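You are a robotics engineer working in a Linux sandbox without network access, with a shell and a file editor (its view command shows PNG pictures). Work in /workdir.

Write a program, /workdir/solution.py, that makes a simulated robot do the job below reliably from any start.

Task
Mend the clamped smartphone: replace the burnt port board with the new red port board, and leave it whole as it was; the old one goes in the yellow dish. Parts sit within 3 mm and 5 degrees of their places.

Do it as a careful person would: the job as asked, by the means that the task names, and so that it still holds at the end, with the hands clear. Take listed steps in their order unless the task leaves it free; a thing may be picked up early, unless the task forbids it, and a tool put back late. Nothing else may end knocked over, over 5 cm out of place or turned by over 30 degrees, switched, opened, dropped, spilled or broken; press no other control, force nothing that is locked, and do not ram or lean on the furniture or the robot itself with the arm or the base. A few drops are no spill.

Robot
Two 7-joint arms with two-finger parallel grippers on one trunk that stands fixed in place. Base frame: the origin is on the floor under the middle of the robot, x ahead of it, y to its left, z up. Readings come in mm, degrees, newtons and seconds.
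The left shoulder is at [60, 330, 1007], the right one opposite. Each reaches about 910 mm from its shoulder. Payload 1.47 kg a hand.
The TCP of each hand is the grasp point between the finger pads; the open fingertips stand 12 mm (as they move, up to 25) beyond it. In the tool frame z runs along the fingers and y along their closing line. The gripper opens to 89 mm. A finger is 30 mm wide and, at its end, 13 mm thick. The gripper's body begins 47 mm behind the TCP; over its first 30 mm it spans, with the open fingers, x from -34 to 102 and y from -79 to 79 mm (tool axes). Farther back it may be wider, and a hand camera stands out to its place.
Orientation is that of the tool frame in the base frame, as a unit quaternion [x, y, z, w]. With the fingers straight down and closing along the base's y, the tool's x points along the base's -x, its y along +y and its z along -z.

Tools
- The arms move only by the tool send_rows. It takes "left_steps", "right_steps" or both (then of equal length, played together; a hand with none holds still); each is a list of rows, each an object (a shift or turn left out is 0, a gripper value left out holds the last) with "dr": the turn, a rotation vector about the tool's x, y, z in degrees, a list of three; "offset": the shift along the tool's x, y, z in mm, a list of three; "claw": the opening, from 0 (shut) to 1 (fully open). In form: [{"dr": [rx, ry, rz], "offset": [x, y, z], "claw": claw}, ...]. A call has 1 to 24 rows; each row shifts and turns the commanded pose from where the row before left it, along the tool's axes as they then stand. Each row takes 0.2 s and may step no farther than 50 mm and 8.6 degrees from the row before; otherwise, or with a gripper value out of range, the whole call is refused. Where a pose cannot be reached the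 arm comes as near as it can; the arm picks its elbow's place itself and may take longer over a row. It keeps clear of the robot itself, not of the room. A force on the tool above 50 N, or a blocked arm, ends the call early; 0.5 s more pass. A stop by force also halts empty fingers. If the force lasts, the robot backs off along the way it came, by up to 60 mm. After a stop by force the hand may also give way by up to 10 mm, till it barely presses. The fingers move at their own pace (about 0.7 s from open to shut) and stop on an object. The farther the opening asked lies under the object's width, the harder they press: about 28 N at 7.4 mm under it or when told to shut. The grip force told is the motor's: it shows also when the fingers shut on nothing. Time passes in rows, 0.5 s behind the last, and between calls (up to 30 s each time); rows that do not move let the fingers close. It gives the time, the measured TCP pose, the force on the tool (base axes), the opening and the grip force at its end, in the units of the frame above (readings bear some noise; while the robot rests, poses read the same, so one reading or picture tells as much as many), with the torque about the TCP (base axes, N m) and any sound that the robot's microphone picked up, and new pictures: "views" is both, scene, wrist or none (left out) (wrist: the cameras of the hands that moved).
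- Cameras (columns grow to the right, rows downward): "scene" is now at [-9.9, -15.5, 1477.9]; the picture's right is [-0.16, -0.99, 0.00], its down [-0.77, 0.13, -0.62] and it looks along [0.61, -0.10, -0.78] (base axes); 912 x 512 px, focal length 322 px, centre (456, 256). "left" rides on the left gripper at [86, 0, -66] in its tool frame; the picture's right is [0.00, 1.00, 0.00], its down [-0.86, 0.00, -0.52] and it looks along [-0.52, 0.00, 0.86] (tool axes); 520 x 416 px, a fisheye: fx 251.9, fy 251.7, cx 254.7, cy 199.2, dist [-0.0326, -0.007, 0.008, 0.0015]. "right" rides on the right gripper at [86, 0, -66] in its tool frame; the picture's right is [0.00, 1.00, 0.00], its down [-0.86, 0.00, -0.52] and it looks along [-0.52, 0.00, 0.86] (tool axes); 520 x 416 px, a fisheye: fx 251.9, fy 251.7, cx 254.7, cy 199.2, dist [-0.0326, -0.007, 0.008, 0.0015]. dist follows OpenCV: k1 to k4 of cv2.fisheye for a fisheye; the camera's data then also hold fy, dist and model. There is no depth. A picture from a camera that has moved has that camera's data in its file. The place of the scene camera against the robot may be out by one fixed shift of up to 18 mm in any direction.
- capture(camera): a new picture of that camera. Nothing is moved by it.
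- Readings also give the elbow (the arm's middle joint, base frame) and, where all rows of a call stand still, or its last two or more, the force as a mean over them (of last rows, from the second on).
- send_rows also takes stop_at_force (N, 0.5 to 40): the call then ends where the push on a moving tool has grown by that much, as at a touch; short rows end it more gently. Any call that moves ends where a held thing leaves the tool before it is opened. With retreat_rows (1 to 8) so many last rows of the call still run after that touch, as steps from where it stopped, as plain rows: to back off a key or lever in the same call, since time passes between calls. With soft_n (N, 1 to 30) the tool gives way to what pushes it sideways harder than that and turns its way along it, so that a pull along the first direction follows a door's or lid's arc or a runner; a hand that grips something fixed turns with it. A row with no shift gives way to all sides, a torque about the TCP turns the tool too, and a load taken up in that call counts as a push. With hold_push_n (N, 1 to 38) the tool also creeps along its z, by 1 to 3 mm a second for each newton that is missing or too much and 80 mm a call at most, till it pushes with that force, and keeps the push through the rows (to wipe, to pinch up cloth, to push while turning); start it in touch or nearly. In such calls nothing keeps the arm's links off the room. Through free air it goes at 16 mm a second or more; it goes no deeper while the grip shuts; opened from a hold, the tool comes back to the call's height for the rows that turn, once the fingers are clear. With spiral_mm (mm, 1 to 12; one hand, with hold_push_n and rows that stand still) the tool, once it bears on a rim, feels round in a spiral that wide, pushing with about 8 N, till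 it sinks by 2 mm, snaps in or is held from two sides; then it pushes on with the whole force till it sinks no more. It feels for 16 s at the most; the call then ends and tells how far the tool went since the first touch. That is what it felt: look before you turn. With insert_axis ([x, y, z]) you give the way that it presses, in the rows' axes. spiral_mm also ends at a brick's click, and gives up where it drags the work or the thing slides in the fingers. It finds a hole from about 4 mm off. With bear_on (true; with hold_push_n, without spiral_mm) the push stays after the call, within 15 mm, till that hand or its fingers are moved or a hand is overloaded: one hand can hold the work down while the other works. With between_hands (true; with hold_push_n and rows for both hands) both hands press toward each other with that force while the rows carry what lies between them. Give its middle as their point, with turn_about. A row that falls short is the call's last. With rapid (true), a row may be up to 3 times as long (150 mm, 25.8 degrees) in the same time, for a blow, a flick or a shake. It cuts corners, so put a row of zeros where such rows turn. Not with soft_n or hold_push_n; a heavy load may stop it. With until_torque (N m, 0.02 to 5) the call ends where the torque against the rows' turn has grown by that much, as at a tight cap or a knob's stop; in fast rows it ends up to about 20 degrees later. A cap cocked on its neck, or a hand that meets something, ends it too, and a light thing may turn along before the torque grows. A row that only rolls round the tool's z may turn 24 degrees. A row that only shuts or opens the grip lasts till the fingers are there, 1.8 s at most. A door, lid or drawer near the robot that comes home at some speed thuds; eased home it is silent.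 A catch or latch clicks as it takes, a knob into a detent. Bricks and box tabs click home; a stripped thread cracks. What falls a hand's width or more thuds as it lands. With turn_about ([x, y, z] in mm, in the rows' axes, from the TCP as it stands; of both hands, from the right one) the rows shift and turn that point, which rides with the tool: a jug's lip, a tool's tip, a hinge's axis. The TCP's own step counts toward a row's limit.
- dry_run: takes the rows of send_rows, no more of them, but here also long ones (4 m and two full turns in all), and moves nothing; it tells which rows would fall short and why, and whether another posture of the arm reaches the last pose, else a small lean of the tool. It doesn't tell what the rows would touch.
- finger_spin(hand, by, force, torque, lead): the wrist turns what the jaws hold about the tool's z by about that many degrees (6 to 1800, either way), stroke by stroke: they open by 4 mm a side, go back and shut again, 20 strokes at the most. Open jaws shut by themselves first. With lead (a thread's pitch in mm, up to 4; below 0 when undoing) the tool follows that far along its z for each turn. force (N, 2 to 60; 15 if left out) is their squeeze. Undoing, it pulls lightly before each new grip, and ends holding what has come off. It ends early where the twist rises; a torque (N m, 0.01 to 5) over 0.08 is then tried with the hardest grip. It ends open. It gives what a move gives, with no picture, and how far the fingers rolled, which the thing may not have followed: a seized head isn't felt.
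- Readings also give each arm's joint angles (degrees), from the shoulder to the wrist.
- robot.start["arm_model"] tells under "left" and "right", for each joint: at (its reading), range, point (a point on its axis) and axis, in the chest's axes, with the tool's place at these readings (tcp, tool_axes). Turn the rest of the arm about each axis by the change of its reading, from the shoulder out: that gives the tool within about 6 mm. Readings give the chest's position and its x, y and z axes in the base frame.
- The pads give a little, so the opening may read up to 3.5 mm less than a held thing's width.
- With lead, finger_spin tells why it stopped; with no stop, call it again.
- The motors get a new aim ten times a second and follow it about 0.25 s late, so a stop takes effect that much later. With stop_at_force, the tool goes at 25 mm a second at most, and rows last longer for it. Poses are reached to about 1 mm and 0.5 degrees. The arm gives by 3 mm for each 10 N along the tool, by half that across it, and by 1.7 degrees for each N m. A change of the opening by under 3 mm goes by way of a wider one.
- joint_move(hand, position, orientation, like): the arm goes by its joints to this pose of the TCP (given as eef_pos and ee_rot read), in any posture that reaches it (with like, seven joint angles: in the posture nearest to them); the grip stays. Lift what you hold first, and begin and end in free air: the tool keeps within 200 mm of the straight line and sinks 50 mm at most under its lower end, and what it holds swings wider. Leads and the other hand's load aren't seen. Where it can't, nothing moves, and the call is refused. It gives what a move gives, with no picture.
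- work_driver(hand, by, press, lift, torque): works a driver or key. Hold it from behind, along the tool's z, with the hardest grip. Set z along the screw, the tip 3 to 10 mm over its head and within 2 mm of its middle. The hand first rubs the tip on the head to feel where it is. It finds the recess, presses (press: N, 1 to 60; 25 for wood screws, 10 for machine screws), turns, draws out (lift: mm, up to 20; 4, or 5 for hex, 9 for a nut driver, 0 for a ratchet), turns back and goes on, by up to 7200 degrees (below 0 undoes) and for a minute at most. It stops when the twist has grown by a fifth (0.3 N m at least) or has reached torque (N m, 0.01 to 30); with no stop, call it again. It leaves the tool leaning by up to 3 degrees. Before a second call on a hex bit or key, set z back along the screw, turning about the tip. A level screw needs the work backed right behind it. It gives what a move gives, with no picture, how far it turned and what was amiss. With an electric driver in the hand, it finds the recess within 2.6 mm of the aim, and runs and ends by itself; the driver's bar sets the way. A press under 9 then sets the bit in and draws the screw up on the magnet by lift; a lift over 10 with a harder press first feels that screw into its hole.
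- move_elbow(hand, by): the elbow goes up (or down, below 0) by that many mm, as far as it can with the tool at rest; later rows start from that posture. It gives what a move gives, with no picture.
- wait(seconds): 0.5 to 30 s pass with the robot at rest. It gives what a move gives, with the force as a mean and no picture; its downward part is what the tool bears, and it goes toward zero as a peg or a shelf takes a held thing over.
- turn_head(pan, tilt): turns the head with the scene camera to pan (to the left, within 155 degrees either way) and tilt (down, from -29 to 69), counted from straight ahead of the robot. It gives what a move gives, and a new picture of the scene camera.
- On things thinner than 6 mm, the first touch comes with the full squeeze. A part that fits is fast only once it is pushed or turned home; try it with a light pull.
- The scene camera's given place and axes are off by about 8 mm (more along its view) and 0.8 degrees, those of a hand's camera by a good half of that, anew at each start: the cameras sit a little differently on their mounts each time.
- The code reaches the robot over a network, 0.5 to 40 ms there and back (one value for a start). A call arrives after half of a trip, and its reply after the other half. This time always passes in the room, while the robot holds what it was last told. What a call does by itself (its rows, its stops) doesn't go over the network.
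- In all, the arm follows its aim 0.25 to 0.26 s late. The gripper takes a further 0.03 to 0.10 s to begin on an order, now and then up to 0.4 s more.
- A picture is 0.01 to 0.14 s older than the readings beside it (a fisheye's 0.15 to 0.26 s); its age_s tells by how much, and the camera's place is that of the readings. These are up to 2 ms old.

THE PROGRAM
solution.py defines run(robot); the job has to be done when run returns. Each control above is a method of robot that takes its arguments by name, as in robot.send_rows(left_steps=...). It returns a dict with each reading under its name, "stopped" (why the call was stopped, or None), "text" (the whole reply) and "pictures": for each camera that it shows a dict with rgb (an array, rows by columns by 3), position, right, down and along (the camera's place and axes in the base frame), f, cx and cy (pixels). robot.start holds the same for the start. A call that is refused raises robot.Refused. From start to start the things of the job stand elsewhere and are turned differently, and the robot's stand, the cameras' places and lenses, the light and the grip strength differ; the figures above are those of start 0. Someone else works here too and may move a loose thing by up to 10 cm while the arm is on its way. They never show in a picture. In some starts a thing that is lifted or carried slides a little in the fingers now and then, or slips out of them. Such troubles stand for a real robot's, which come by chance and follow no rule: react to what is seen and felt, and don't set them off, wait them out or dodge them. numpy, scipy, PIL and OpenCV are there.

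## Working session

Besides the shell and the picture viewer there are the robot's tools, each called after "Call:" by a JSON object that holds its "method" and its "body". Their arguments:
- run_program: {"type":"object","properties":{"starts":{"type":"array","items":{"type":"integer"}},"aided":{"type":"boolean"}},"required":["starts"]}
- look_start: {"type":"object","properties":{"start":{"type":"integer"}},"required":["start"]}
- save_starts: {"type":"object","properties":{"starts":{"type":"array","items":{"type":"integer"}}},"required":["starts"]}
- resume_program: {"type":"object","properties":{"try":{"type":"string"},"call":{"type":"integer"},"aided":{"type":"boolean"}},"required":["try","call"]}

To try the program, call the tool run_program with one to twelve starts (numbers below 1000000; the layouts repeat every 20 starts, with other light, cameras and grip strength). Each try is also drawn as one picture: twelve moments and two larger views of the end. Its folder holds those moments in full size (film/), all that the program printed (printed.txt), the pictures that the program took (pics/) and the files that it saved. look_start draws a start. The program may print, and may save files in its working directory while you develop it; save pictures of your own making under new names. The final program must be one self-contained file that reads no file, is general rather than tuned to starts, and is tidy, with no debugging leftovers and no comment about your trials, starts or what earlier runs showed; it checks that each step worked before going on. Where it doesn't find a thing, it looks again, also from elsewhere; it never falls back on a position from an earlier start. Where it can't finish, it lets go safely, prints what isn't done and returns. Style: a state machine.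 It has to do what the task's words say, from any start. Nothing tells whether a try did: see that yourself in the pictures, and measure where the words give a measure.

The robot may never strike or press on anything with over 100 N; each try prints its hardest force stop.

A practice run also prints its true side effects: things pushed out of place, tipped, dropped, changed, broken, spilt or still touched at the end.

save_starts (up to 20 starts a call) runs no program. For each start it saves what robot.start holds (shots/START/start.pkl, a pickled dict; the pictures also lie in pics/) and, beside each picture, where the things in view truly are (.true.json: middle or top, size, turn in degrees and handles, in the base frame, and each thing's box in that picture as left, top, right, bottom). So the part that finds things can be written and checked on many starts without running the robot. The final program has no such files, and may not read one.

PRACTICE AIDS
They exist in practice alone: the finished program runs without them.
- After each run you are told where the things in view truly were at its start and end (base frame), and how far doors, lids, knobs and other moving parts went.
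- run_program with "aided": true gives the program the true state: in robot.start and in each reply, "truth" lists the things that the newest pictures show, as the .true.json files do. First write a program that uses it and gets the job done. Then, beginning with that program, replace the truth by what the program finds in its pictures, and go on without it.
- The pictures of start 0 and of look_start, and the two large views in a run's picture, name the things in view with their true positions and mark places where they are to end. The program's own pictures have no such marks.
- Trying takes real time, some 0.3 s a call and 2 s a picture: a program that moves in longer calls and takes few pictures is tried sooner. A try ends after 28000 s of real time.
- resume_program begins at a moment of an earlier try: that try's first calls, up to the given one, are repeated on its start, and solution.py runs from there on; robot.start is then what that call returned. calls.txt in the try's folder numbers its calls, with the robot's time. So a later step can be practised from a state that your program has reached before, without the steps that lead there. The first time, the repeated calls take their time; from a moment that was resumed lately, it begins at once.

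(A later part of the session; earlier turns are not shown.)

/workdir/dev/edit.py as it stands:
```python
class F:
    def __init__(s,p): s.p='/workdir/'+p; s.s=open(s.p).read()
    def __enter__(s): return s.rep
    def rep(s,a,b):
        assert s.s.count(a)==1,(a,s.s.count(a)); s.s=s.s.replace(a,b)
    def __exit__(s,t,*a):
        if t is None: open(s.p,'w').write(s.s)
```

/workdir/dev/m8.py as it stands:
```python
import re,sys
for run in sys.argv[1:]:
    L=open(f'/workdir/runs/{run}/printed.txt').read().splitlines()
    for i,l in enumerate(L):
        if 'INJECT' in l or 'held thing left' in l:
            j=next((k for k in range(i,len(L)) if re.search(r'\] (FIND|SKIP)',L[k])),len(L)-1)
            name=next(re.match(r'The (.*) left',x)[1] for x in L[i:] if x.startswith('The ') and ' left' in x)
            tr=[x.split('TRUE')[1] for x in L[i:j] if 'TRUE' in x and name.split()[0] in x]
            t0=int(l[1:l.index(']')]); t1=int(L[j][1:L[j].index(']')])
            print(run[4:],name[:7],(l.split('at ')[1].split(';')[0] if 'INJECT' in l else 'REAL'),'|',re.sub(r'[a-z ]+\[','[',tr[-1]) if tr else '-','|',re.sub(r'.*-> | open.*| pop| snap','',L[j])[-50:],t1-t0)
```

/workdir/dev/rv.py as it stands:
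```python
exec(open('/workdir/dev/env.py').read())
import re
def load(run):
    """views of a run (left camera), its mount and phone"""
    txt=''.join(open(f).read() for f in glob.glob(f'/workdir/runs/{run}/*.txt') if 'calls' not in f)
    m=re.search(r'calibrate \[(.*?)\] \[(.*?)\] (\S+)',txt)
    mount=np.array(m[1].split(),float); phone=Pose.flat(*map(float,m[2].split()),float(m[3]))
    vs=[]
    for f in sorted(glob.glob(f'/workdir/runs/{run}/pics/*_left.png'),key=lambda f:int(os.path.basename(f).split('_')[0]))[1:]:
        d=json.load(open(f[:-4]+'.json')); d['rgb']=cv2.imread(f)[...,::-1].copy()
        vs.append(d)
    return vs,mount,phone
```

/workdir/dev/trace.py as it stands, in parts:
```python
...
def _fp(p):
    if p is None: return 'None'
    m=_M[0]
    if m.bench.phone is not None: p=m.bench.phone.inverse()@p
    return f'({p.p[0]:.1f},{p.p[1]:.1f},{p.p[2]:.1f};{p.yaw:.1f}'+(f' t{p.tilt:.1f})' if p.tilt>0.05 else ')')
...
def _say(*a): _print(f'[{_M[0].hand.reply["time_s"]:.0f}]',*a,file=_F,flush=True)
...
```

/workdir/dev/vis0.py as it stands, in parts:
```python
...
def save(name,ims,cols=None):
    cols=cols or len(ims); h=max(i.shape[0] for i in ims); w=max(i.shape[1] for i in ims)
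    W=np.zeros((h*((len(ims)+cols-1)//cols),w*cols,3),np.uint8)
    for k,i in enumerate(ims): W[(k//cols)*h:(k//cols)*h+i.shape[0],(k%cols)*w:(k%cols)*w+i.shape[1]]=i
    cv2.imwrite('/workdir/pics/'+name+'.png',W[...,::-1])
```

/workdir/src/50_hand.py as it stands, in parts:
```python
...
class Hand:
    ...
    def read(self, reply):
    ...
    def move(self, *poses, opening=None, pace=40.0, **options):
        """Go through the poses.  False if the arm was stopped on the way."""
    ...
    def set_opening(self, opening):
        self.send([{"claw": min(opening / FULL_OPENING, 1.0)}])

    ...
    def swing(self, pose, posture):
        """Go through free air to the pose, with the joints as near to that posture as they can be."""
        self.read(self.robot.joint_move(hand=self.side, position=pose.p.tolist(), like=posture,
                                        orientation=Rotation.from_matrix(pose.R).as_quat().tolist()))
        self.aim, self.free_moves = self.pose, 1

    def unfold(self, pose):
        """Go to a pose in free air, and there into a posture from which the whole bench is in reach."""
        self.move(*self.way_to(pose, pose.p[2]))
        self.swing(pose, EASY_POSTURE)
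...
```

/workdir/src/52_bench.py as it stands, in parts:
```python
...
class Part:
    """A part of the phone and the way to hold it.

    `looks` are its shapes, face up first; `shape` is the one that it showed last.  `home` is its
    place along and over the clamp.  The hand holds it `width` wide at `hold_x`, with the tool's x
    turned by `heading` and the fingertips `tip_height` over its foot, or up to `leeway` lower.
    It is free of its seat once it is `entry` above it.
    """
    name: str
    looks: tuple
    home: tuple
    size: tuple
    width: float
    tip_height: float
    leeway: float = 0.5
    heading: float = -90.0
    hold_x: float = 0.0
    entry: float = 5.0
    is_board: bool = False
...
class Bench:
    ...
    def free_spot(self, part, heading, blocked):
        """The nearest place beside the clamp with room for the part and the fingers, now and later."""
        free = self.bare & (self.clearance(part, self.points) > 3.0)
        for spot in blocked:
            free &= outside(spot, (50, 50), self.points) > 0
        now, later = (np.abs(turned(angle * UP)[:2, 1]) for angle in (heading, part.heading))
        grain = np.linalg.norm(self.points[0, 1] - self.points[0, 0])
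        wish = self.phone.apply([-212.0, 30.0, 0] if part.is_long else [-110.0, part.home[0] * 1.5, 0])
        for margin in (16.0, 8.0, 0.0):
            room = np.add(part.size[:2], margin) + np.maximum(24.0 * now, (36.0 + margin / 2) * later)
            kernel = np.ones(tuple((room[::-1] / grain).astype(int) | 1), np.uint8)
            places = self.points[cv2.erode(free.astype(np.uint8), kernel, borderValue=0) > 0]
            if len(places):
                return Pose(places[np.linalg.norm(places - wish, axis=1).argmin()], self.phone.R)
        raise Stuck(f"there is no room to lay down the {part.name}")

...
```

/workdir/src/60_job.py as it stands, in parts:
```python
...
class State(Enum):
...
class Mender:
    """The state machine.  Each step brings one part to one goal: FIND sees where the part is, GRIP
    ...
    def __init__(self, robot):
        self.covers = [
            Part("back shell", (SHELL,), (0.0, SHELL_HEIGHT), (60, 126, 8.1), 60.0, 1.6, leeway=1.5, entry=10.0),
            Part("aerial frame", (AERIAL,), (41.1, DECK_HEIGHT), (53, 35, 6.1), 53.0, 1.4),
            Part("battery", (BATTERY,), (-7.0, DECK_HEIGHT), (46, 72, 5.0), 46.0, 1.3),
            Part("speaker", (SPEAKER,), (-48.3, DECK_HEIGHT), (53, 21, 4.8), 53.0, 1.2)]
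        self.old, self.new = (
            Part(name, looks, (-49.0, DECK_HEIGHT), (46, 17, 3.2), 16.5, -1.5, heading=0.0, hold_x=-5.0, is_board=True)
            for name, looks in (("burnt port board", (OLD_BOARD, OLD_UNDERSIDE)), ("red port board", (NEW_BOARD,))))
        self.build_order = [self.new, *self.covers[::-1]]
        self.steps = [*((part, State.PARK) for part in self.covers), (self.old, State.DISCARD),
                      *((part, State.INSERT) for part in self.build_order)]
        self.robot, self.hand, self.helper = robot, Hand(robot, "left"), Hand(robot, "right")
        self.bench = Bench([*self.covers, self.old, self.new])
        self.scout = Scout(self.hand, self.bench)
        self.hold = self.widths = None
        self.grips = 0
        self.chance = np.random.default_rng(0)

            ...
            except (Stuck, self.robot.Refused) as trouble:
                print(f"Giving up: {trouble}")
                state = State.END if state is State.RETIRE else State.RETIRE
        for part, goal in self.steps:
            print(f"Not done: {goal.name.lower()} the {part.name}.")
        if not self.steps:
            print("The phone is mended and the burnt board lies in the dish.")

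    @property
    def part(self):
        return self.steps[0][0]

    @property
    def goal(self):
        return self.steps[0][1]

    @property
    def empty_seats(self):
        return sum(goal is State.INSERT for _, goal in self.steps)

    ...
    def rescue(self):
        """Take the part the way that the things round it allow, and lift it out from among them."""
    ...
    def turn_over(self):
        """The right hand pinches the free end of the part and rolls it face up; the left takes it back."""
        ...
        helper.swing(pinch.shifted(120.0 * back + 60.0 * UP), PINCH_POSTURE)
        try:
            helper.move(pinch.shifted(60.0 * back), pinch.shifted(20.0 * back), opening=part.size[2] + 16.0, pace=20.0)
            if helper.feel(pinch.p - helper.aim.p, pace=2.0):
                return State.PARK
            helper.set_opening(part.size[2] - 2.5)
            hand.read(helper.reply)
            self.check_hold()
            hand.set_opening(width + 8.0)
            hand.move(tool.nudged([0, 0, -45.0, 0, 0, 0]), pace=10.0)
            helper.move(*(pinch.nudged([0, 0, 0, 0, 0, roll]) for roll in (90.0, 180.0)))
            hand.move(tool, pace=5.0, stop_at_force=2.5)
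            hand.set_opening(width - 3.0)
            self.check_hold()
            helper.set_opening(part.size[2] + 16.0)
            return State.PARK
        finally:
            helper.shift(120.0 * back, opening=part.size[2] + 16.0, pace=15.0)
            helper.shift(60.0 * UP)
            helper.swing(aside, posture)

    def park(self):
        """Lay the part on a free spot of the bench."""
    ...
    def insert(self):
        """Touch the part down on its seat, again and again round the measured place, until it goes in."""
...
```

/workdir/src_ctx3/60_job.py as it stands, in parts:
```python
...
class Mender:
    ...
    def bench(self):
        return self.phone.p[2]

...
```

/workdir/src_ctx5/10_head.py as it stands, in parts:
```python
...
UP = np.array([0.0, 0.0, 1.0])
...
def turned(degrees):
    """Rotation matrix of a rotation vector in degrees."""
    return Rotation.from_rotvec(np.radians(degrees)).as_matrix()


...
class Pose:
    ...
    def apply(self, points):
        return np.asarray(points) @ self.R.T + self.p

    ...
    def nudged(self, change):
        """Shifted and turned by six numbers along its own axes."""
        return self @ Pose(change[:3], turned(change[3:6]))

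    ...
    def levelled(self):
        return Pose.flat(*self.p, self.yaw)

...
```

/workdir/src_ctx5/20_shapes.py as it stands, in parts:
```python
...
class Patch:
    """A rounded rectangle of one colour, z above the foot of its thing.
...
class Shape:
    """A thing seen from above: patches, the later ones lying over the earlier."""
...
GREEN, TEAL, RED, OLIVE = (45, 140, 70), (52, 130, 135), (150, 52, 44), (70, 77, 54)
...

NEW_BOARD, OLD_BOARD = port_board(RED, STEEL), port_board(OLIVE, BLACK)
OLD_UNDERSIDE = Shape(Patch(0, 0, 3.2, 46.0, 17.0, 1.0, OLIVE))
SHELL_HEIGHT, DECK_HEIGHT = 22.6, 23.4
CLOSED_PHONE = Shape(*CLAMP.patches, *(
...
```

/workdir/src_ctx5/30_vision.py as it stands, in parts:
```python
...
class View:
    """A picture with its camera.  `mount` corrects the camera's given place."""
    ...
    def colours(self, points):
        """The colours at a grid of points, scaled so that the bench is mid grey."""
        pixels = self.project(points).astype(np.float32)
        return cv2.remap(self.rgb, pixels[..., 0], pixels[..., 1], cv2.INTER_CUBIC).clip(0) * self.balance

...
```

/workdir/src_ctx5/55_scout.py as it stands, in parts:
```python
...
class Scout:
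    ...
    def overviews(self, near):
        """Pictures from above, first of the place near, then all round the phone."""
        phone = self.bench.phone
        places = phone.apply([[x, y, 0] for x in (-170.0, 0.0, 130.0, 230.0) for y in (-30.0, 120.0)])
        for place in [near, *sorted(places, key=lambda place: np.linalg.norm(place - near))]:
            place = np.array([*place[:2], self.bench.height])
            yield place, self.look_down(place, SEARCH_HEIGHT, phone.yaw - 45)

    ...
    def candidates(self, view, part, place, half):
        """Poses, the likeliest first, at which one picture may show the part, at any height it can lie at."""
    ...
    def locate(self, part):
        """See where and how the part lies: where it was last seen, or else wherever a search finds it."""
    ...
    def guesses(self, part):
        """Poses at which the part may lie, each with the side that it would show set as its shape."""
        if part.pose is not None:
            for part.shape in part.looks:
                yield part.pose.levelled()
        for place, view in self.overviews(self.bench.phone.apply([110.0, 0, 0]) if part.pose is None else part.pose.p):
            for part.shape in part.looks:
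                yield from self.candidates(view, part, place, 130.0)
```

View /workdir/pics/m10.png

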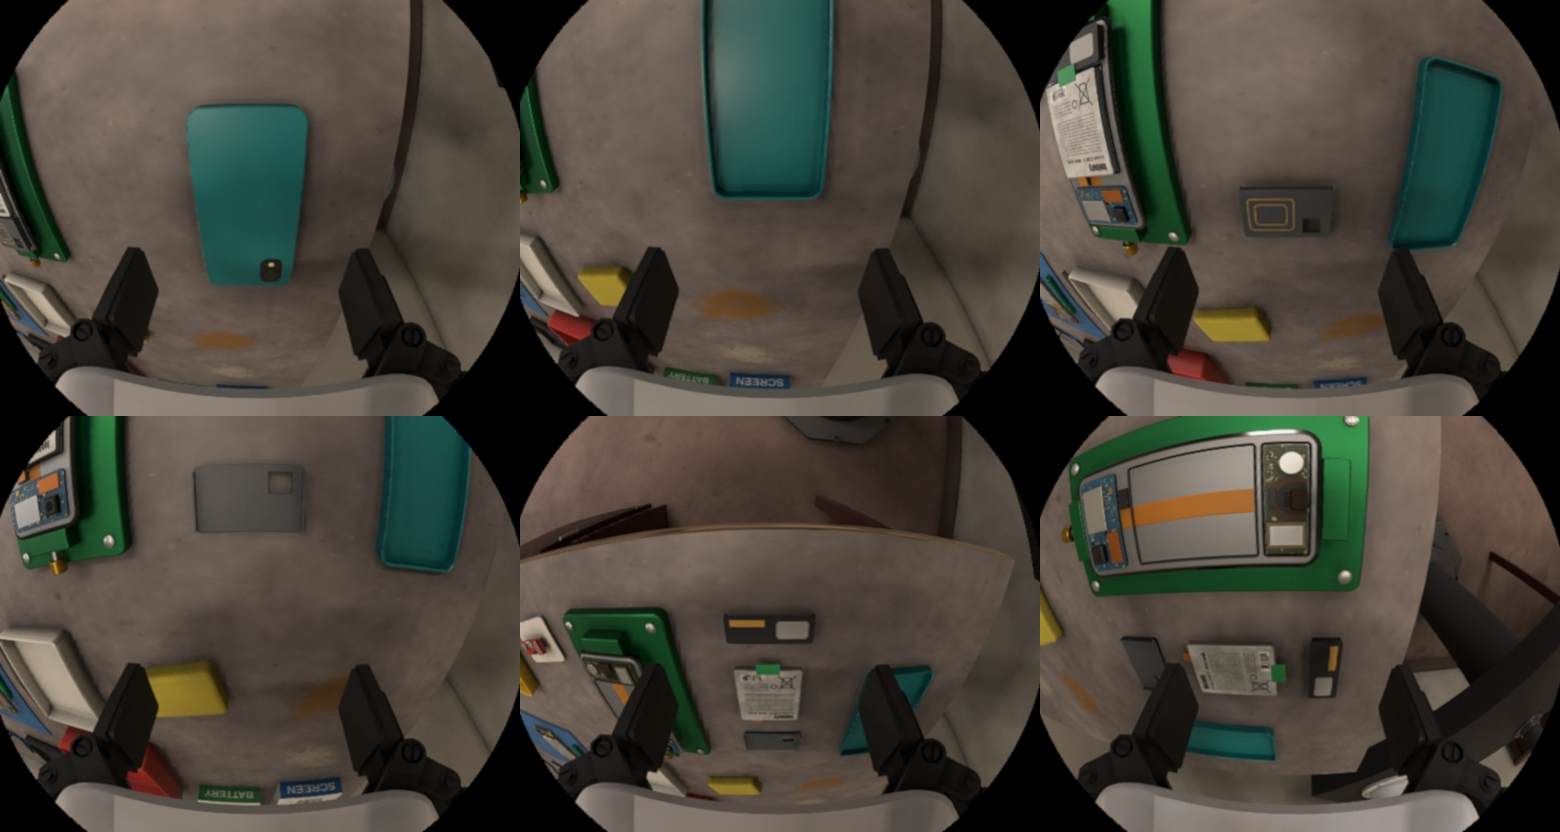

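```bash
cd /workdir; python3 dev/m8.py $(cd runs; ls -d 02[789]_* 03[012]_*) 2>/dev/null | awk -F'|' '{n=split($2,a," "); t=a[n]; split($1,b," "); k=b[2]; c[k]++; if (t+0>50) {f[k]++; print}} END {for (k in c) print k,c[k],f[k]+0}'
```

```text
battery 2 0
burnt 3 0
```

```bash
cd /workdir; for r in $(cd runs; ls -d 02[789]_* 03[012]_*); do python3 dev/m8.py $r 2>/dev/null; done | awk -F'|' '{n=split($2,a," "); t=a[n]; split($1,b," "); k=b[2]; c[k]++; if (t+0>45) {f[k]++; print}} END {for (k in c) print k,c[k],f[k]+0}'
```

```text
battery 27 0
red 13 0
speaker 23 0
back 31 0
aerial 21 0
burnt 16 0
```

```bash
cd /workdir; python3 - <<'E'
exec(open('dev/edit.py').read())
with F('src/20_shapes.py') as rep:
    rep('''OLD_UNDERSIDE = Shape(Patch(0, 0, 3.2, 46.0, 17.0, 1.0, OLIVE))
''','')
    rep('''NEW_BOARD, OLD_BOARD =''','''def underside(shape):
    """The plain back of a part that lies on its face."""
    body, height = shape.patches[0], max(patch.z for patch in shape.patches)
    return Shape(replace(body, z=height, foot=height - body.z, beside=None, trust=1.0))


NEW_BOARD, OLD_BOARD =''')
with F('src/52_bench.py') as rep:
    rep('''    `looks` are its shapes, face up first; `shape` is the one that it showed last.  `home` is its
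    place along and over the clamp.''','''    `face` is how it looks from above, `shape` the side that it showed last.  `home` is its
    place along and over the clamp.''')
    rep("    looks: tuple\n","    face: Shape\n")
    rep('''    @property
    def is_face_up(self):
        return self.shape is self.looks[0]
''','''    def __post_init__(self):
        self.shape = self.face

    @property
    def is_face_up(self):
        return self.shape is self.face
''')
    rep('''        now, later = (np.abs(turned(angle * UP)[:2, 1]) for angle in (heading, part.heading))
''','''        now, later = (np.abs(turned(angle * UP)[:2, 1]) for angle in (heading, part.heading))
        if not part.is_face_up:
            later = np.ones(2)
''')
with F('src/55_scout.py') as rep:
    rep('''        if part.pose is not None:
            for part.shape in part.looks:
                yield part.pose.levelled()
        for place, view in self.overviews(self.bench.phone.apply([110.0, 0, 0]) if part.pose is None else part.pose.p):
            for part.shape in part.looks:
                yield from self.candidates(view, part, place, 130.0)''','''        near = self.bench.phone.apply([110.0, 0, 0]) if part.pose is None else part.pose.p
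        for part.shape in (part.shape, underside(part.face) if part.is_face_up else part.face):
            if part.pose is not None:
                yield part.pose.levelled()
            for place, view in self.overviews(near):
                yield from self.candidates(view, part, place, 130.0)
''')
with F('src/50_hand.py') as rep:
    rep('''        self.read(self.robot.joint_move(hand=self.side, position=pose.p.tolist(), like=posture,
                                        orientation=Rotation.from_matrix(pose.R).as_quat().tolist()))
        self.aim, self.free_moves = self.pose, 1
''','''        try:
            self.read(self.robot.joint_move(hand=self.side, position=pose.p.tolist(), like=posture,
                                            orientation=Rotation.from_matrix(pose.R).as_quat().tolist()))
            self.aim, self.free_moves = self.pose, 1
        except self.robot.Refused:
            self.move(pose)
''')
with F('src/60_job.py') as rep:
    for n in ('SHELL','AERIAL','BATTERY','SPEAKER'): rep(f'({n},)',n)
    rep('''            Part(name, looks, (-49.0''','''            Part(name, face, (-49.0''')
    rep('''for name, looks in (("burnt port board", (OLD_BOARD, OLD_UNDERSIDE)), ("red port board", (NEW_BOARD,))))''','''for name, face in (("burnt port board", OLD_BOARD), ("red port board", NEW_BOARD)))''')
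    rep("hand.set_opening(width + 8.0)","hand.set_opening(width + 10.0)")
    rep('''            hand.move(tool, pace=5.0, stop_at_force=2.5)
''','''            hand.move(tool.nudged([0, 0, 3.0, 0, 0, 0]), pace=5.0, stop_at_force=2.5)
''')
    rep('''            helper.set_opening(part.size[2] + 16.0)
            return State.PARK
''','''            helper.set_opening(part.size[2] + 16.0)
            part.shape = part.face
            return State.PARK
''')
E
cat > dev/flip.py <<'E'


# ---- development only: turn each parked part face down
_flipped=set()
_next=Mender.next_step
def _next2(s):
    p=s.part
    if s.goal is State.PARK and p.name not in _flipped:
        _flipped.add(p.name)
        for k in range(3):
            p.shape=Shape(*p.face.patches)
            st=s.rescue()
            turned_=st is State.TURN_OVER
            if turned_: st=s.turn_over()
            if st is State.PARK: s.park()
            p.shape=p.face
            if turned_: break
            s.scout.locate(p)
        _say('FLIPPED',p.name,_NPIC[0],_fp(p.pose))
        if p is not s.old: return State.FIND
    return _next(s)
Mender.next_step=_next2
_i=Mender.__init__
def _i2(s,r):
    _i(s,r); s.steps.insert(5,(s.new,State.PARK)); s.steps.insert(4,(s.old,State.PARK))
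Mender.__init__=_i2
E
dev/mk.sh dev/trace.py dev/flip.py; grep -n "looks" src/*.py
```

```text
src/35_spot.py:37:    """The pose with that lean from level in which the thing looks most like it does in the given pose."""
src/52_bench.py:19:    `face` is how it looks from above, `shape` the side that it showed last.  `home` is its
```

Call:
{"method": "run_program", "body": {"starts": [0,2,9], "aided": true}}

```text
start 0: the program ran to its end; ended at 1744 s after 831 calls; force stops 0; side effects: none; picture: runs/035_start0/film.png
truly, at the start (base frame, mm): red port board middle [578.0, -41.0, 794.0], turned -26.0 degrees; back shell middle [495.0, 43.0, 807.0], turned -45.0 degrees; yellow dish top [651.0, -134.0, 784.0], turned -45.0 degrees; felt cleaning pad middle [587.0, 220.0, 788.0]; board rest middle [578.0, -41.0, 786.0], turned -26.0 degrees; white parts tray middle [693.0, 128.0, 790.0], turned -45.0 degrees; yellow dish middle [651.0, -134.0, 791.0], turned -45.0 degrees; steel tweezers middle [768.0, 81.0, 784.0], turned 50.0 degrees; tweezer leg middle [756.0, 71.0, 784.0], turned to -0.0 degrees (shut 0.0, open 4.0)
truly, at the end (base frame, mm): red port board middle [578.0, -41.0, 794.0], turned -26.0 degrees; speaker module middle [303.0, 124.0, 782.0], turned -45.0 degrees; pouch battery middle [411.0, 112.0, 783.0], turned 135.0 degrees; aerial frame middle [462.0, 165.0, 783.0], turned -45.0 degrees; back shell middle [364.0, 212.0, 784.0], turned -44.0 degrees; burnt port board middle [460.0, 8.0, 805.0], turned -45.0 degrees; yellow dish top [651.0, -134.0, 784.0], turned -45.0 degrees; board rest middle [578.0, -41.0, 786.0], turned -26.0 degrees; white parts tray middle [693.0, 128.0, 790.0], turned -45.0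 degrees; yellow dish middle [651.0, -134.0, 791.0], turned -45.0 degrees; felt cleaning pad middle [587.0, 220.0, 788.0]; steel tweezers middle [768.0, 81.0, 784.0], turned 50.0 degrees; tweezer leg middle [756.0, 71.0, 784.0], turned to -0.0 degrees (shut 0.0, open 4.0); precision screwdriver middle [831.0, 47.0, 788.0], turned 39.0 degrees; charging board middle [845.0, -59.0, 788.0], turned -37.0 degrees; fitted battery middle [877.0, -16.0, 788.0], turned -37.0 degrees
truly, parts that move: tweezer leg turns from 0 (shut) to 4 (open) degrees: -0 at the start, -0 to -0 on the way, -0 at the end; left brown drawer slides from 0 (shut) to 340 (open) mm: 0 at the start, 0 to 0 on the way, 0 at the end
Giving up: too many tries with the speaker
Not done: park the speaker.
Not done: park the burnt port board.
Not done: discard the burnt port board.
Not done: park the red port board.
Not done: insert the red port board.
Not done: insert the speaker.
Not done: insert the battery.
Not done: insert the aerial frame.
Not done: insert the back shell.

start 2: the program ran to its end; ended at 1887 s after 875 calls; force stops 0; side effects: none; picture: runs/035_start2/film.png
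truly, at the start (base frame, mm): red port board middle [578.0, -45.0, 794.0], turned -45.0 degrees; back shell middle [530.0, 78.0, 807.0], turned -45.0 degrees; yellow dish top [686.0, -99.0, 784.0], turned -45.0 degrees; felt cleaning pad middle [622.0, 255.0, 788.0]; board rest middle [578.0, -45.0, 786.0], turned -45.0 degrees; yellow dish middle [686.0, -99.0, 791.0], turned -45.0 degrees; white parts tray middle [728.0, 163.0, 790.0], turned -45.0 degrees
truly, at the end (base frame, mm): red port board middle [578.0, -45.0, 794.0], turned -45.0 degrees; speaker module middle [340.0, 156.0, 782.0], turned 135.0 degrees; pouch battery middle [444.0, 147.0, 783.0], turned 135.0 degrees; aerial frame middle [495.0, 197.0, 783.0], turned -45.0 degrees; back shell middle [403.0, 247.0, 784.0], turned -45.0 degrees; burnt port board middle [496.0, 43.0, 805.0], turned -45.0 degrees; yellow dish top [686.0, -99.0, 784.0], turned -45.0 degrees; board rest middle [578.0, -45.0, 786.0], turned -45.0 degrees; white parts tray middle [728.0, 163.0, 790.0], turned -45.0 degrees; felt cleaning pad middle [622.0, 255.0, 788.0]; yellow dish middle [686.0, -99.0, 791.0], turned -45.0 degrees; steel tweezers middle [804.0, 116.0, 784.0], turned 50.0 degrees; tweezer leg middle [791.0, 106.0, 784.0], turned to -0.0 degrees (shut 0.0, open 4.0); precision screwdriver middle [867.0, 82.0, 788.0], turned 39.0 degrees; charging board middle [880.0, -23.0, 788.0], turned -37.0 degrees; fitted battery middle [912.0, 19.0, 788.0], turned -37.0 degrees
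truly, parts that move: tweezer leg turns from 0 (shut) to 4 (open) degrees: -0 at the start, -0 to -0 on the way, -0 at the end; left brown drawer slides from 0 (shut) to 340 (open) mm: 0 at the start, 0 to 0 on the way, 0 at the end
The speaker left the fingers.
The speaker left the fingers.
Giving up: too many tries with the speaker
Not done: park the speaker.
Not done: park the burnt port board.
Not done: discard the burnt port board.
Not done: park the red port board.
Not done: insert the red port board.
Not done: insert the speaker.
Not done: insert the battery.
Not done: insert the aerial frame.
Not done: insert the back shell.

start 9: the program ran to its end; ended at 549 s after 245 calls; force stops 0; side effects: none; picture: runs/035_start9/film.png
truly, at the start (base frame, mm): red port board middle [647.0, 14.0, 794.0], turned -23.0 degrees; back shell middle [530.0, 78.0, 807.0], turned -45.0 degrees; yellow dish top [686.0, -99.0, 784.0], turned -45.0 degrees; felt cleaning pad middle [622.0, 255.0, 788.0]; board rest middle [647.0, 14.0, 786.0], turned -23.0 degrees; yellow dish middle [686.0, -99.0, 791.0], turned -45.0 degrees
truly, at the end (base frame, mm): red port board middle [647.0, 14.0, 794.0], turned -23.0 degrees; speaker module middle [496.0, 44.0, 806.0], turned -45.0 degrees; pouch battery middle [526.0, 73.0, 807.0], turned -45.0 degrees; aerial frame middle [482.0, 177.0, 783.0], turned -10.0 degrees; back shell middle [402.0, 248.0, 784.0], turned -45.0 degrees; yellow dish top [686.0, -99.0, 784.0], turned -45.0 degrees; board rest middle [647.0, 14.0, 786.0], turned -23.0 degrees; felt cleaning pad middle [622.0, 255.0, 788.0]; white parts tray middle [728.0, 163.0, 790.0], turned -45.0 degrees; yellow dish middle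 [686.0, -99.0, 791.0], turned -45.0 degrees; precision screwdriver middle [869.0, 80.0, 788.0], turned 38.0 degrees; charging board middle [880.0, -23.0, 788.0], turned -37.0 degrees; fitted battery middle [912.0, 19.0, 788.0], turned -37.0 degrees; red scrap tray middle [834.0, 297.0, 800.0], turned -45.0 degrees; open phone middle [919.0, 29.0, 787.0], turned -37.0 degrees
truly, parts that move: tweezer leg turns from 0 (shut) to 4 (open) degrees: -0 at the start, -0 to -0 on the way, -0 at the end; left brown drawer slides from 0 (shut) to 340 (open) mm: 0 at the start, 0 to 0 on the way, 0 at the end
The aerial frame left the fingers.
Giving up: the aerial frame was not found
Not done: park the aerial frame.
Not done: park the battery.
Not done: park the speaker.
Not done: park the burnt port board.
Not done: discard the burnt port board.
Not done: park the red port board.
Not done: insert the red port board.
Not done: insert the speaker.
Not done: insert the battery.
Not done: insert the aerial frame.
Not done: insert the back shell.
```

```bash
cd /workdir; cat > dev/story.sh <<'E'
#!/bin/bash
# story.sh run t0 t1 [extra exclude pattern]
awk -F'[][]' -v a=${2:-0} -v b=${3:-99999} '/^\[/{t=$2} t+0>=a && t+0<=b' /workdir/runs/$1/trace.txt | grep -v "${4:-fit \|feel \|close \|candidates \[\]\|unfold\|hold change\|heard\|right open\|left open}" | sed 's/ open [-0-9]* *\(q .*\)\?$//; s/  */ /g; s/ port board//; s/ frame//; s/ module//; s/pouch //; s/back //; s/; the commanded pose is now the measured one//; s/ pop$//' | cut -c1-130
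E
chmod +x dev/story.sh; dev/story.sh 035_start0 85 1150 | grep -v TRUE | head -90
```

```text
[94] PARK shell -> FIND (-212.2,29.9,0.1;0.1)
[99] FIND shell -> NEXT (-212.0,30.0,0.0;0.3)
[99] plan merit 0.99 w 60.0 tips [-211.96 29.01 4.8 ] head -90 lean 0
[110] RESCUE shell -> TURN_OVER (-212.0,30.0,0.0;0.3)
[138] TURN_OVER shell -> PARK (-212.0,30.0,0.0;0.3)
[160] PARK shell -> FIND (-211.2,30.5,-3.8;0.2 t0.2)
[160] FLIPPED shell 17 (-211.2,30.5,-3.8;0.2 t0.2)
[163] candidates ['(-209.7,27.6,-2.2;-179.5 t10.2)'] pic 18
[173] candidates ['(-262.3,90.2,110.9;173.0 t41.5)', '(-66.8,31.1,40.8;156.8 t34.8)'] pic 20
[199] candidates ['(-33.7,-17.0,8.6;-174.5 t26.6)'] pic 23
[253] candidates ['(31.2,115.2,81.1;-174.4 t43.2)', '(280.8,165.4,-5.5;-81.7 t37.5)', '(257.5,162.5,23.0;-89.8 t14.8)'] pic 29
[272] candidates ['(248.0,188.2,17.6;0.5 t16.8)'] pic 31
[304] candidates ['(307.5,162.7,-21.2;-93.1 t22.8)', '(273.4,163.2,-6.2;-93.0 t42.8)'] pic 35
[323] candidates ['(244.7,191.9,9.4;2.8 t8.9)', '(242.1,205.3,11.2;5.6 t26.8)'] pic 37
[344] FIND shell -> RESCUE (-210.0,31.2,-5.0;0.3)
[344] plan merit 0.99 w 60.0 tips [-209.97 30.15 -0.25] head -90 lean 0
[356] RESCUE shell -> TURN_OVER (-210.0,31.2,-5.0;0.3)
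[385] TURN_OVER shell -> PARK (-210.0,31.2,-5.0;0.3)
[406] PARK shell -> FIND (-212.0,30.3,1.4;0.1 t0.1)
[411] FIND shell -> NEXT (-211.8,28.2,-1.2;0.3 t1.2)
[416] FIND aerial -> GRIP (0.2,41.0,23.4;0.0) 
[426] GRIP aerial -> PARK (0.0,40.9,23.4;0.1)
[434] PARK aerial -> FIND (-110.7,61.8,0.1;0.1)
[439] FIND aerial -> NEXT (-111.0,61.8,0.0;-0.1)
[439] plan merit 0.99 w 53.0 tips [-111. 62.33 2.8 ] head -90 lean 0
[452] RESCUE aerial -> TURN_OVER (-111.0,61.8,0.0;-0.1)
[477] TURN_OVER aerial -> PARK (-111.0,61.8,0.0;-0.1)
[495] PARK aerial -> FIND (-109.5,61.2,-1.1;0.3 t0.3)
[495] FLIPPED aerial 47 (-109.5,61.2,-1.1;0.3 t0.3)
[559] FIND aerial -> RESCUE (-111.7,60.9,-2.1;-0.6 t6.2)
[559] plan merit 0.98 w 53.1 tips [-111.75 59.72 -0.15] head -91 lean 0
[571] RESCUE aerial -> TURN_OVER (-111.7,60.9,-2.1;-0.6 t6.2)
[600] TURN_OVER aerial -> PARK (-111.7,60.9,-2.1;-0.6 t6.2)
[621] PARK aerial -> FIND (-109.6,62.4,-0.6;0.0 t0.2)
[625] candidates ['(-109.5,61.9,-0.4;179.8)', '(-127.4,61.9,-0.5;-0.0)'] pic 60
[629] FIND aerial -> GRIP (-109.3,61.8,0.0;179.9)
[642] GRIP aerial -> PARK (-109.5,62.1,0.0;-180.0)
[653] PARK aerial -> FIND (-110.3,61.9,0.3;0.2 t0.1)
[659] FIND aerial -> NEXT (-109.5,63.7,0.0;0.3)
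[663] FIND battery -> GRIP (-0.3,-7.0,23.4;-0.0) 
[671] GRIP battery -> PARK (-0.3,-6.9,23.4;0.0)
[679] PARK battery -> FIND (-109.0,-10.1,-0.5;0.0)
[684] FIND battery -> NEXT (-108.3,-10.0,0.0;-0.1)
[684] plan merit 0.99 w 46.0 tips [-108.28 -10.01 1.75] head -90 lean 0
[695] RESCUE battery -> TURN_OVER (-108.3,-10.0,0.0;-0.1)
[724] TURN_OVER battery -> PARK (-108.3,-10.0,0.0;-0.1)
[744] PARK battery -> FIND (-109.8,-9.9,0.7;0.3 t0.1)
[744] FLIPPED battery 69 (-109.8,-9.9,0.7;0.3 t0.1)
[747] candidates ['(-108.7,-10.7,-2.1;0.5 t0.6)', '(-71.5,-46.5,-12.8;96.7 t16.6)', '(-68.3,-54.1,-22.3;103.6 t26.5)'] pic 70
[756] FIND battery -> NEXT (-108.8,-10.8,-1.9;0.4 t3.6)
[762] FIND speaker -> GRIP (-0.4,-48.4,23.4;-0.1) 
[771] GRIP speaker -> PARK (-0.6,-48.4,23.4;-0.1)
[779] PARK speaker -> FIND (-109.4,-72.3,0.0;-0.1 t0.2)
[784] FIND speaker -> NEXT (-110.6,-72.6,0.0;-0.3)
[784] plan merit 0.94 w 53.0 tips [-110.6 -73.11 1.15] head -90 lean 0
[797] RESCUE speaker -> TURN_OVER (-110.6,-72.6,0.0;-0.3)
[823] TURN_OVER speaker -> PARK (-110.6,-72.6,0.0;-0.3)
[841] PARK speaker -> FIND (-114.0,-80.4,-2.1;0.2 t0.2)
[841] FLIPPED speaker 76 (-114.0,-80.4,-2.1;0.2 t0.2)
[870] candidates ['(7.6,28.5,85.4;90.0 t31.9)'] pic 80
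[879] candidates ['(9.4,25.1,61.8;-81.0 t41.8)'] pic 81
[916] candidates ['(107.6,-8.1,0.1;26.8 t32.2)'] pic 86
[958] candidates ['(-115.6,-78.1,-6.3;-179.9 t5.8)', '(-116.6,-61.9,28.1;-179.8 t15.3)'] pic 90
[964] FIND speaker -> RESCUE (-114.7,-78.7,-2.8;179.9 t14.2)
[964] plan merit 0.62 w 53.0 tips [-114.67 -77.67 0.16] head -90 lean 0
[976] RESCUE speaker -> PARK (-114.7,-78.7,-2.8;179.9 t14.2)
[987] PARK speaker -> FIND (-191.7,-78.0,-5.5;-0.1 t0.1)
[994] candidates ['(-192.7,-75.4,-4.8;-179.3 t33.1)'] pic 92
[999] FIND speaker -> RESCUE (-192.5,-75.4,-6.3;-179.4 t30.5)
[999] plan merit 0.18 w 53.0 tips [-192.49 -77.74 -0.22] head -89 lean 0
[999] RESCUE speaker -> DRAG (-192.5,-75.4,-6.3;-179.4 t30.5)
[999] way [16. 0. 0.]
[1008] dragged tips [-175.67 -77.57 0.39] f [-0.8 0.8 3.1]
[1009] DRAG speaker -> FIND (-176.5,-75.4,0.0;-179.4)
[1014] FIND speaker -> RESCUE (-180.1,-77.7,-4.6;-179.5 t21.5)
[1014] plan merit 0.25 w 53.1 tips [-180.16 -72.7 -0.29] head -89 lean 0
[1014] RESCUE speaker -> DRAG (-180.1,-77.7,-4.6;-179.5 t21.5)
[1014] way [16. 0. 0.]
[1024] dragged tips [-164.58 -75.6 0.41] f [-0.6 0.8 3.7]
[1025] DRAG speaker -> FIND (-164.1,-77.7,0.0;-179.5)
[1027] candidates ['(-165.6,-78.3,-4.3;-179.9 t21.9)'] pic 96
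[1032] FIND speaker -> RESCUE (-165.7,-78.3,-4.4;-179.7 t22.5)
[1032] plan merit 0.31 w 53.1 tips [-165.62 -82.58 -0.3 ] head -89 lean 0
[1043] RESCUE speaker -> PARK (-165.7,-78.3,-4.4;-179.7 t22.5)
[1054] PARK speaker -> FIND (-191.9,-78.2,-6.3;0.3 t0.1)
[1061] candidates ['(-193.2,-76.6,-4.1;-178.5 t33.3)'] pic 98
[1066] FIND speaker -> RESCUE (-193.3,-78.2,-3.1;-178.5 t14.7)
[1066] plan merit 0.58 w 53.0 tips [-193.3 -77.19 -0.19] head -89 lean 0
[1078] RESCUE speaker -> PARK (-193.3,-78.2,-3.1;-178.5 t14.7)
[1089] PARK speaker -> FIND (-191.1,-78.3,-5.9;-0.1 t0.3)
```

```bash
cd /workdir; dev/story.sh 035_start9 290 600 'fit \|unfold\|heard\|candidates \[\]' | head -50
```

```text
[315] FIND shell -> RESCUE (-211.2,31.1,-5.3;0.4 t2.2)
[315] plan merit 0.96 w 60.0 tips [-211.18 32. 0. ] head -90 lean 0
[323] feel rescue 1.5 False tips [-210.82 32.07 -0.29] part w 65.4
[324] close 40.03190540084621 w 60.3 gf 28.6 tip 5.21 fz 3.4
[328] TRUE shell [-211. 30. 48.] -179 180
[328] feel rescue 20.0 False tips [-210.53 31.5 43.68] part (-211.2,30.7,38.5;0.4 t2.2) w 60.3
[328] RESCUE shell -> TURN_OVER (-211.2,31.1,-5.3;0.4 t2.2)
[333] TRUE shell [-132. 31. 92.] 10 178
[334] TRUE shell [-126. 31. 95.] 25 178
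[335] TRUE shell [-127. 33. 94.] 25 154
[335] feel turn_over 2.0 False tips [-106.58 -9.96 112.5 ] part (-107.9,-9.0,112.6;-65.3 t65.9) w 24.0
[335] right open 5.6 w 8.9 gf 20.1 f [0.3 2.4 2.2] tips [-106.97 -9.22 114.34] q [ 27. 29. 8. 132. -43. -47. -79.]
[346] left open 70.3 w 70.0 gf 0.0 f [ 0.4 -0.4 0.4] tips [-125.99 32.91 95. ] q [ 85. 55. -98. 124. 70. 98. 32.]
[347] TRUE shell [-127. 31. 89.] -155 27
[356] left open 57.3 w 59.9 gf 8.2 f [-0.3 -0.4 0.1] tips [-125.4 29.36 89.7 ] q [ 85. 56. -98. 124. 71. 98. 32.]
[356] right open 24.1 w 23.6 gf 0.2 f [-0.5 -0.4 0.3] tips [-106.67 -10.45 112.7 ] q [-14. 43. 58. 138. -17. -35. 57.]
[356] TURN_OVER shell -> PARK (-211.2,31.1,-5.3;0.4 t2.2)
[371] TRUE shell [-204. 28. 45.] 15 4
[375] feel park 2.0 True tips [-211.39 31.41 4.81] part (-212.0,30.4,-0.3;0.2 t0.3) w 59.9
[376] PARK shell -> FIND (-212.0,30.4,-0.3;0.2 t0.3)
[382] FIND shell -> NEXT (-210.9,29.9,0.0;0.2)
[388] FIND aerial -> GRIP (-0.1,41.1,23.4;-0.0) 
[394] feel lower_beside 2.5 False tips [ 0.36 41.08 25.59] part w 59.3
[396] close 43.0 w 53.5 gf 27.5 tip 1.31 fz 1.1
[397] GRIP aerial -> PARK (0.1,41.2,23.4;-0.0)
[403] feel park 2.0 True tips [-110.24 61.88 1.2 ] part (-109.8,62.0,-0.1;-0.0 t0.3) w 53.5
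[405] PARK aerial -> FIND (-109.8,62.0,-0.1;-0.0 t0.3)
[410] FIND aerial -> NEXT (-109.6,61.7,0.0;0.3)
[410] plan merit 0.99 w 53.0 tips [-109.58 62.21 2.8 ] head -90 lean 0
[419] feel rescue 1.5 False tips [-109.82 61.84 2.03] part w 40.9
[420] close 22.5 w 34.4 gf 28.3 tip 1.66 fz -0.2
[423] feel rescue 20.0 False tips [-109.61 61.63 38.76] part (-109.4,61.5,37.1;0.3) w 34.4
[423] RESCUE aerial -> TURN_OVER (-109.6,61.7,0.0;0.3)
[424] STOP stopped in row 6 (left hand): the held thing left the tool f [0.5 0.2 0.3] w 22.9
[424] TRUE aerial [-105. 35. 3.] 35 180
The aerial left the fingers.
Giving up: the aerial was not found
Not done: park the aerial.
Not done: park the battery.
Not done: park the speaker.
Not done: park the burnt.
Not done: discard the burnt.
Not done: park the red.
Not done: insert the red.
Not done: insert the speaker.
Not done: insert the battery.
Not done: insert the aerial.
Not done: insert the shell.
```

```bash
cd /workdir; cat > dev/m15.py <<'E'
# rectified top views: m15.py run pic:x:y:z ...
exec(open('/workdir/dev/rv.py').read())
ims=[];cache={}
for a in sys.argv[1:]:
    if ':' not in a: vs,mount,phone=load(a); continue
    k,x,y,z=a.split(':'); v=View(vs[int(k)-2],89,mount)
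    t=np.arange(-45,45,0.25); X,Y=np.meshgrid(t,-t)
    im=v.colours(phone.apply(np.stack([X+float(x),Y+float(y),0*X+float(z)],-1))).copy()
    for s in range(-40,41,10): 
        q=int((s+45)*4); im[:6,q]=255; im[q,:6]=255
    ims.append(im)
save('m15',ims,4)
E
dev/story.sh 035_start9 424 600 'xxx' | grep -v TRUE | head -30; python3 dev/m15.py 035_start0 70:-109:-10:5 71:-109:-10:5 90:-114:-78:3 91:-114:-78:3 58:-111:61:3 59:-111:61:3  035_start9 46:-105:35:3 035_start0 66:-109:-10:5
```

```text
[424] STOP stopped in row 6 (left hand): the held thing left the tool f [0.5 0.2 0.3] w 22.9
The aerial left the fingers.
[431] fit inspect ? 1 4 (-117.0,54.8,-2.5;35.1) s0.08 v1.00 pic 42
[431] candidates [] pic 42
[436] candidates [] pic 43
[441] candidates [] pic 44
[446] candidates [] pic 45
[453] candidates [] pic 46
[458] candidates [] pic 47
[464] candidates [] pic 48
[469] candidates [] pic 49
[477] candidates [] pic 50
[483] candidates [] pic 51
[490] fit inspect AERIAL 1 4 (-114.8,55.8,8.6;34.9) s0.09 v1.00 pic 52
[490] candidates [] pic 52
[496] candidates [] pic 53
[501] candidates [] pic 54
[507] candidates [] pic 55
[513] candidates [] pic 56
[518] candidates [] pic 57
[524] candidates [] pic 58
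[530] candidates [] pic 59
[537] candidates [] pic 60
[543] candidates [] pic 61
Giving up: the aerial was not found
Not done: park the aerial.
Not done: park the battery.
Not done: park the speaker.
Not done: park the burnt.
Not done: discard the burnt.
```

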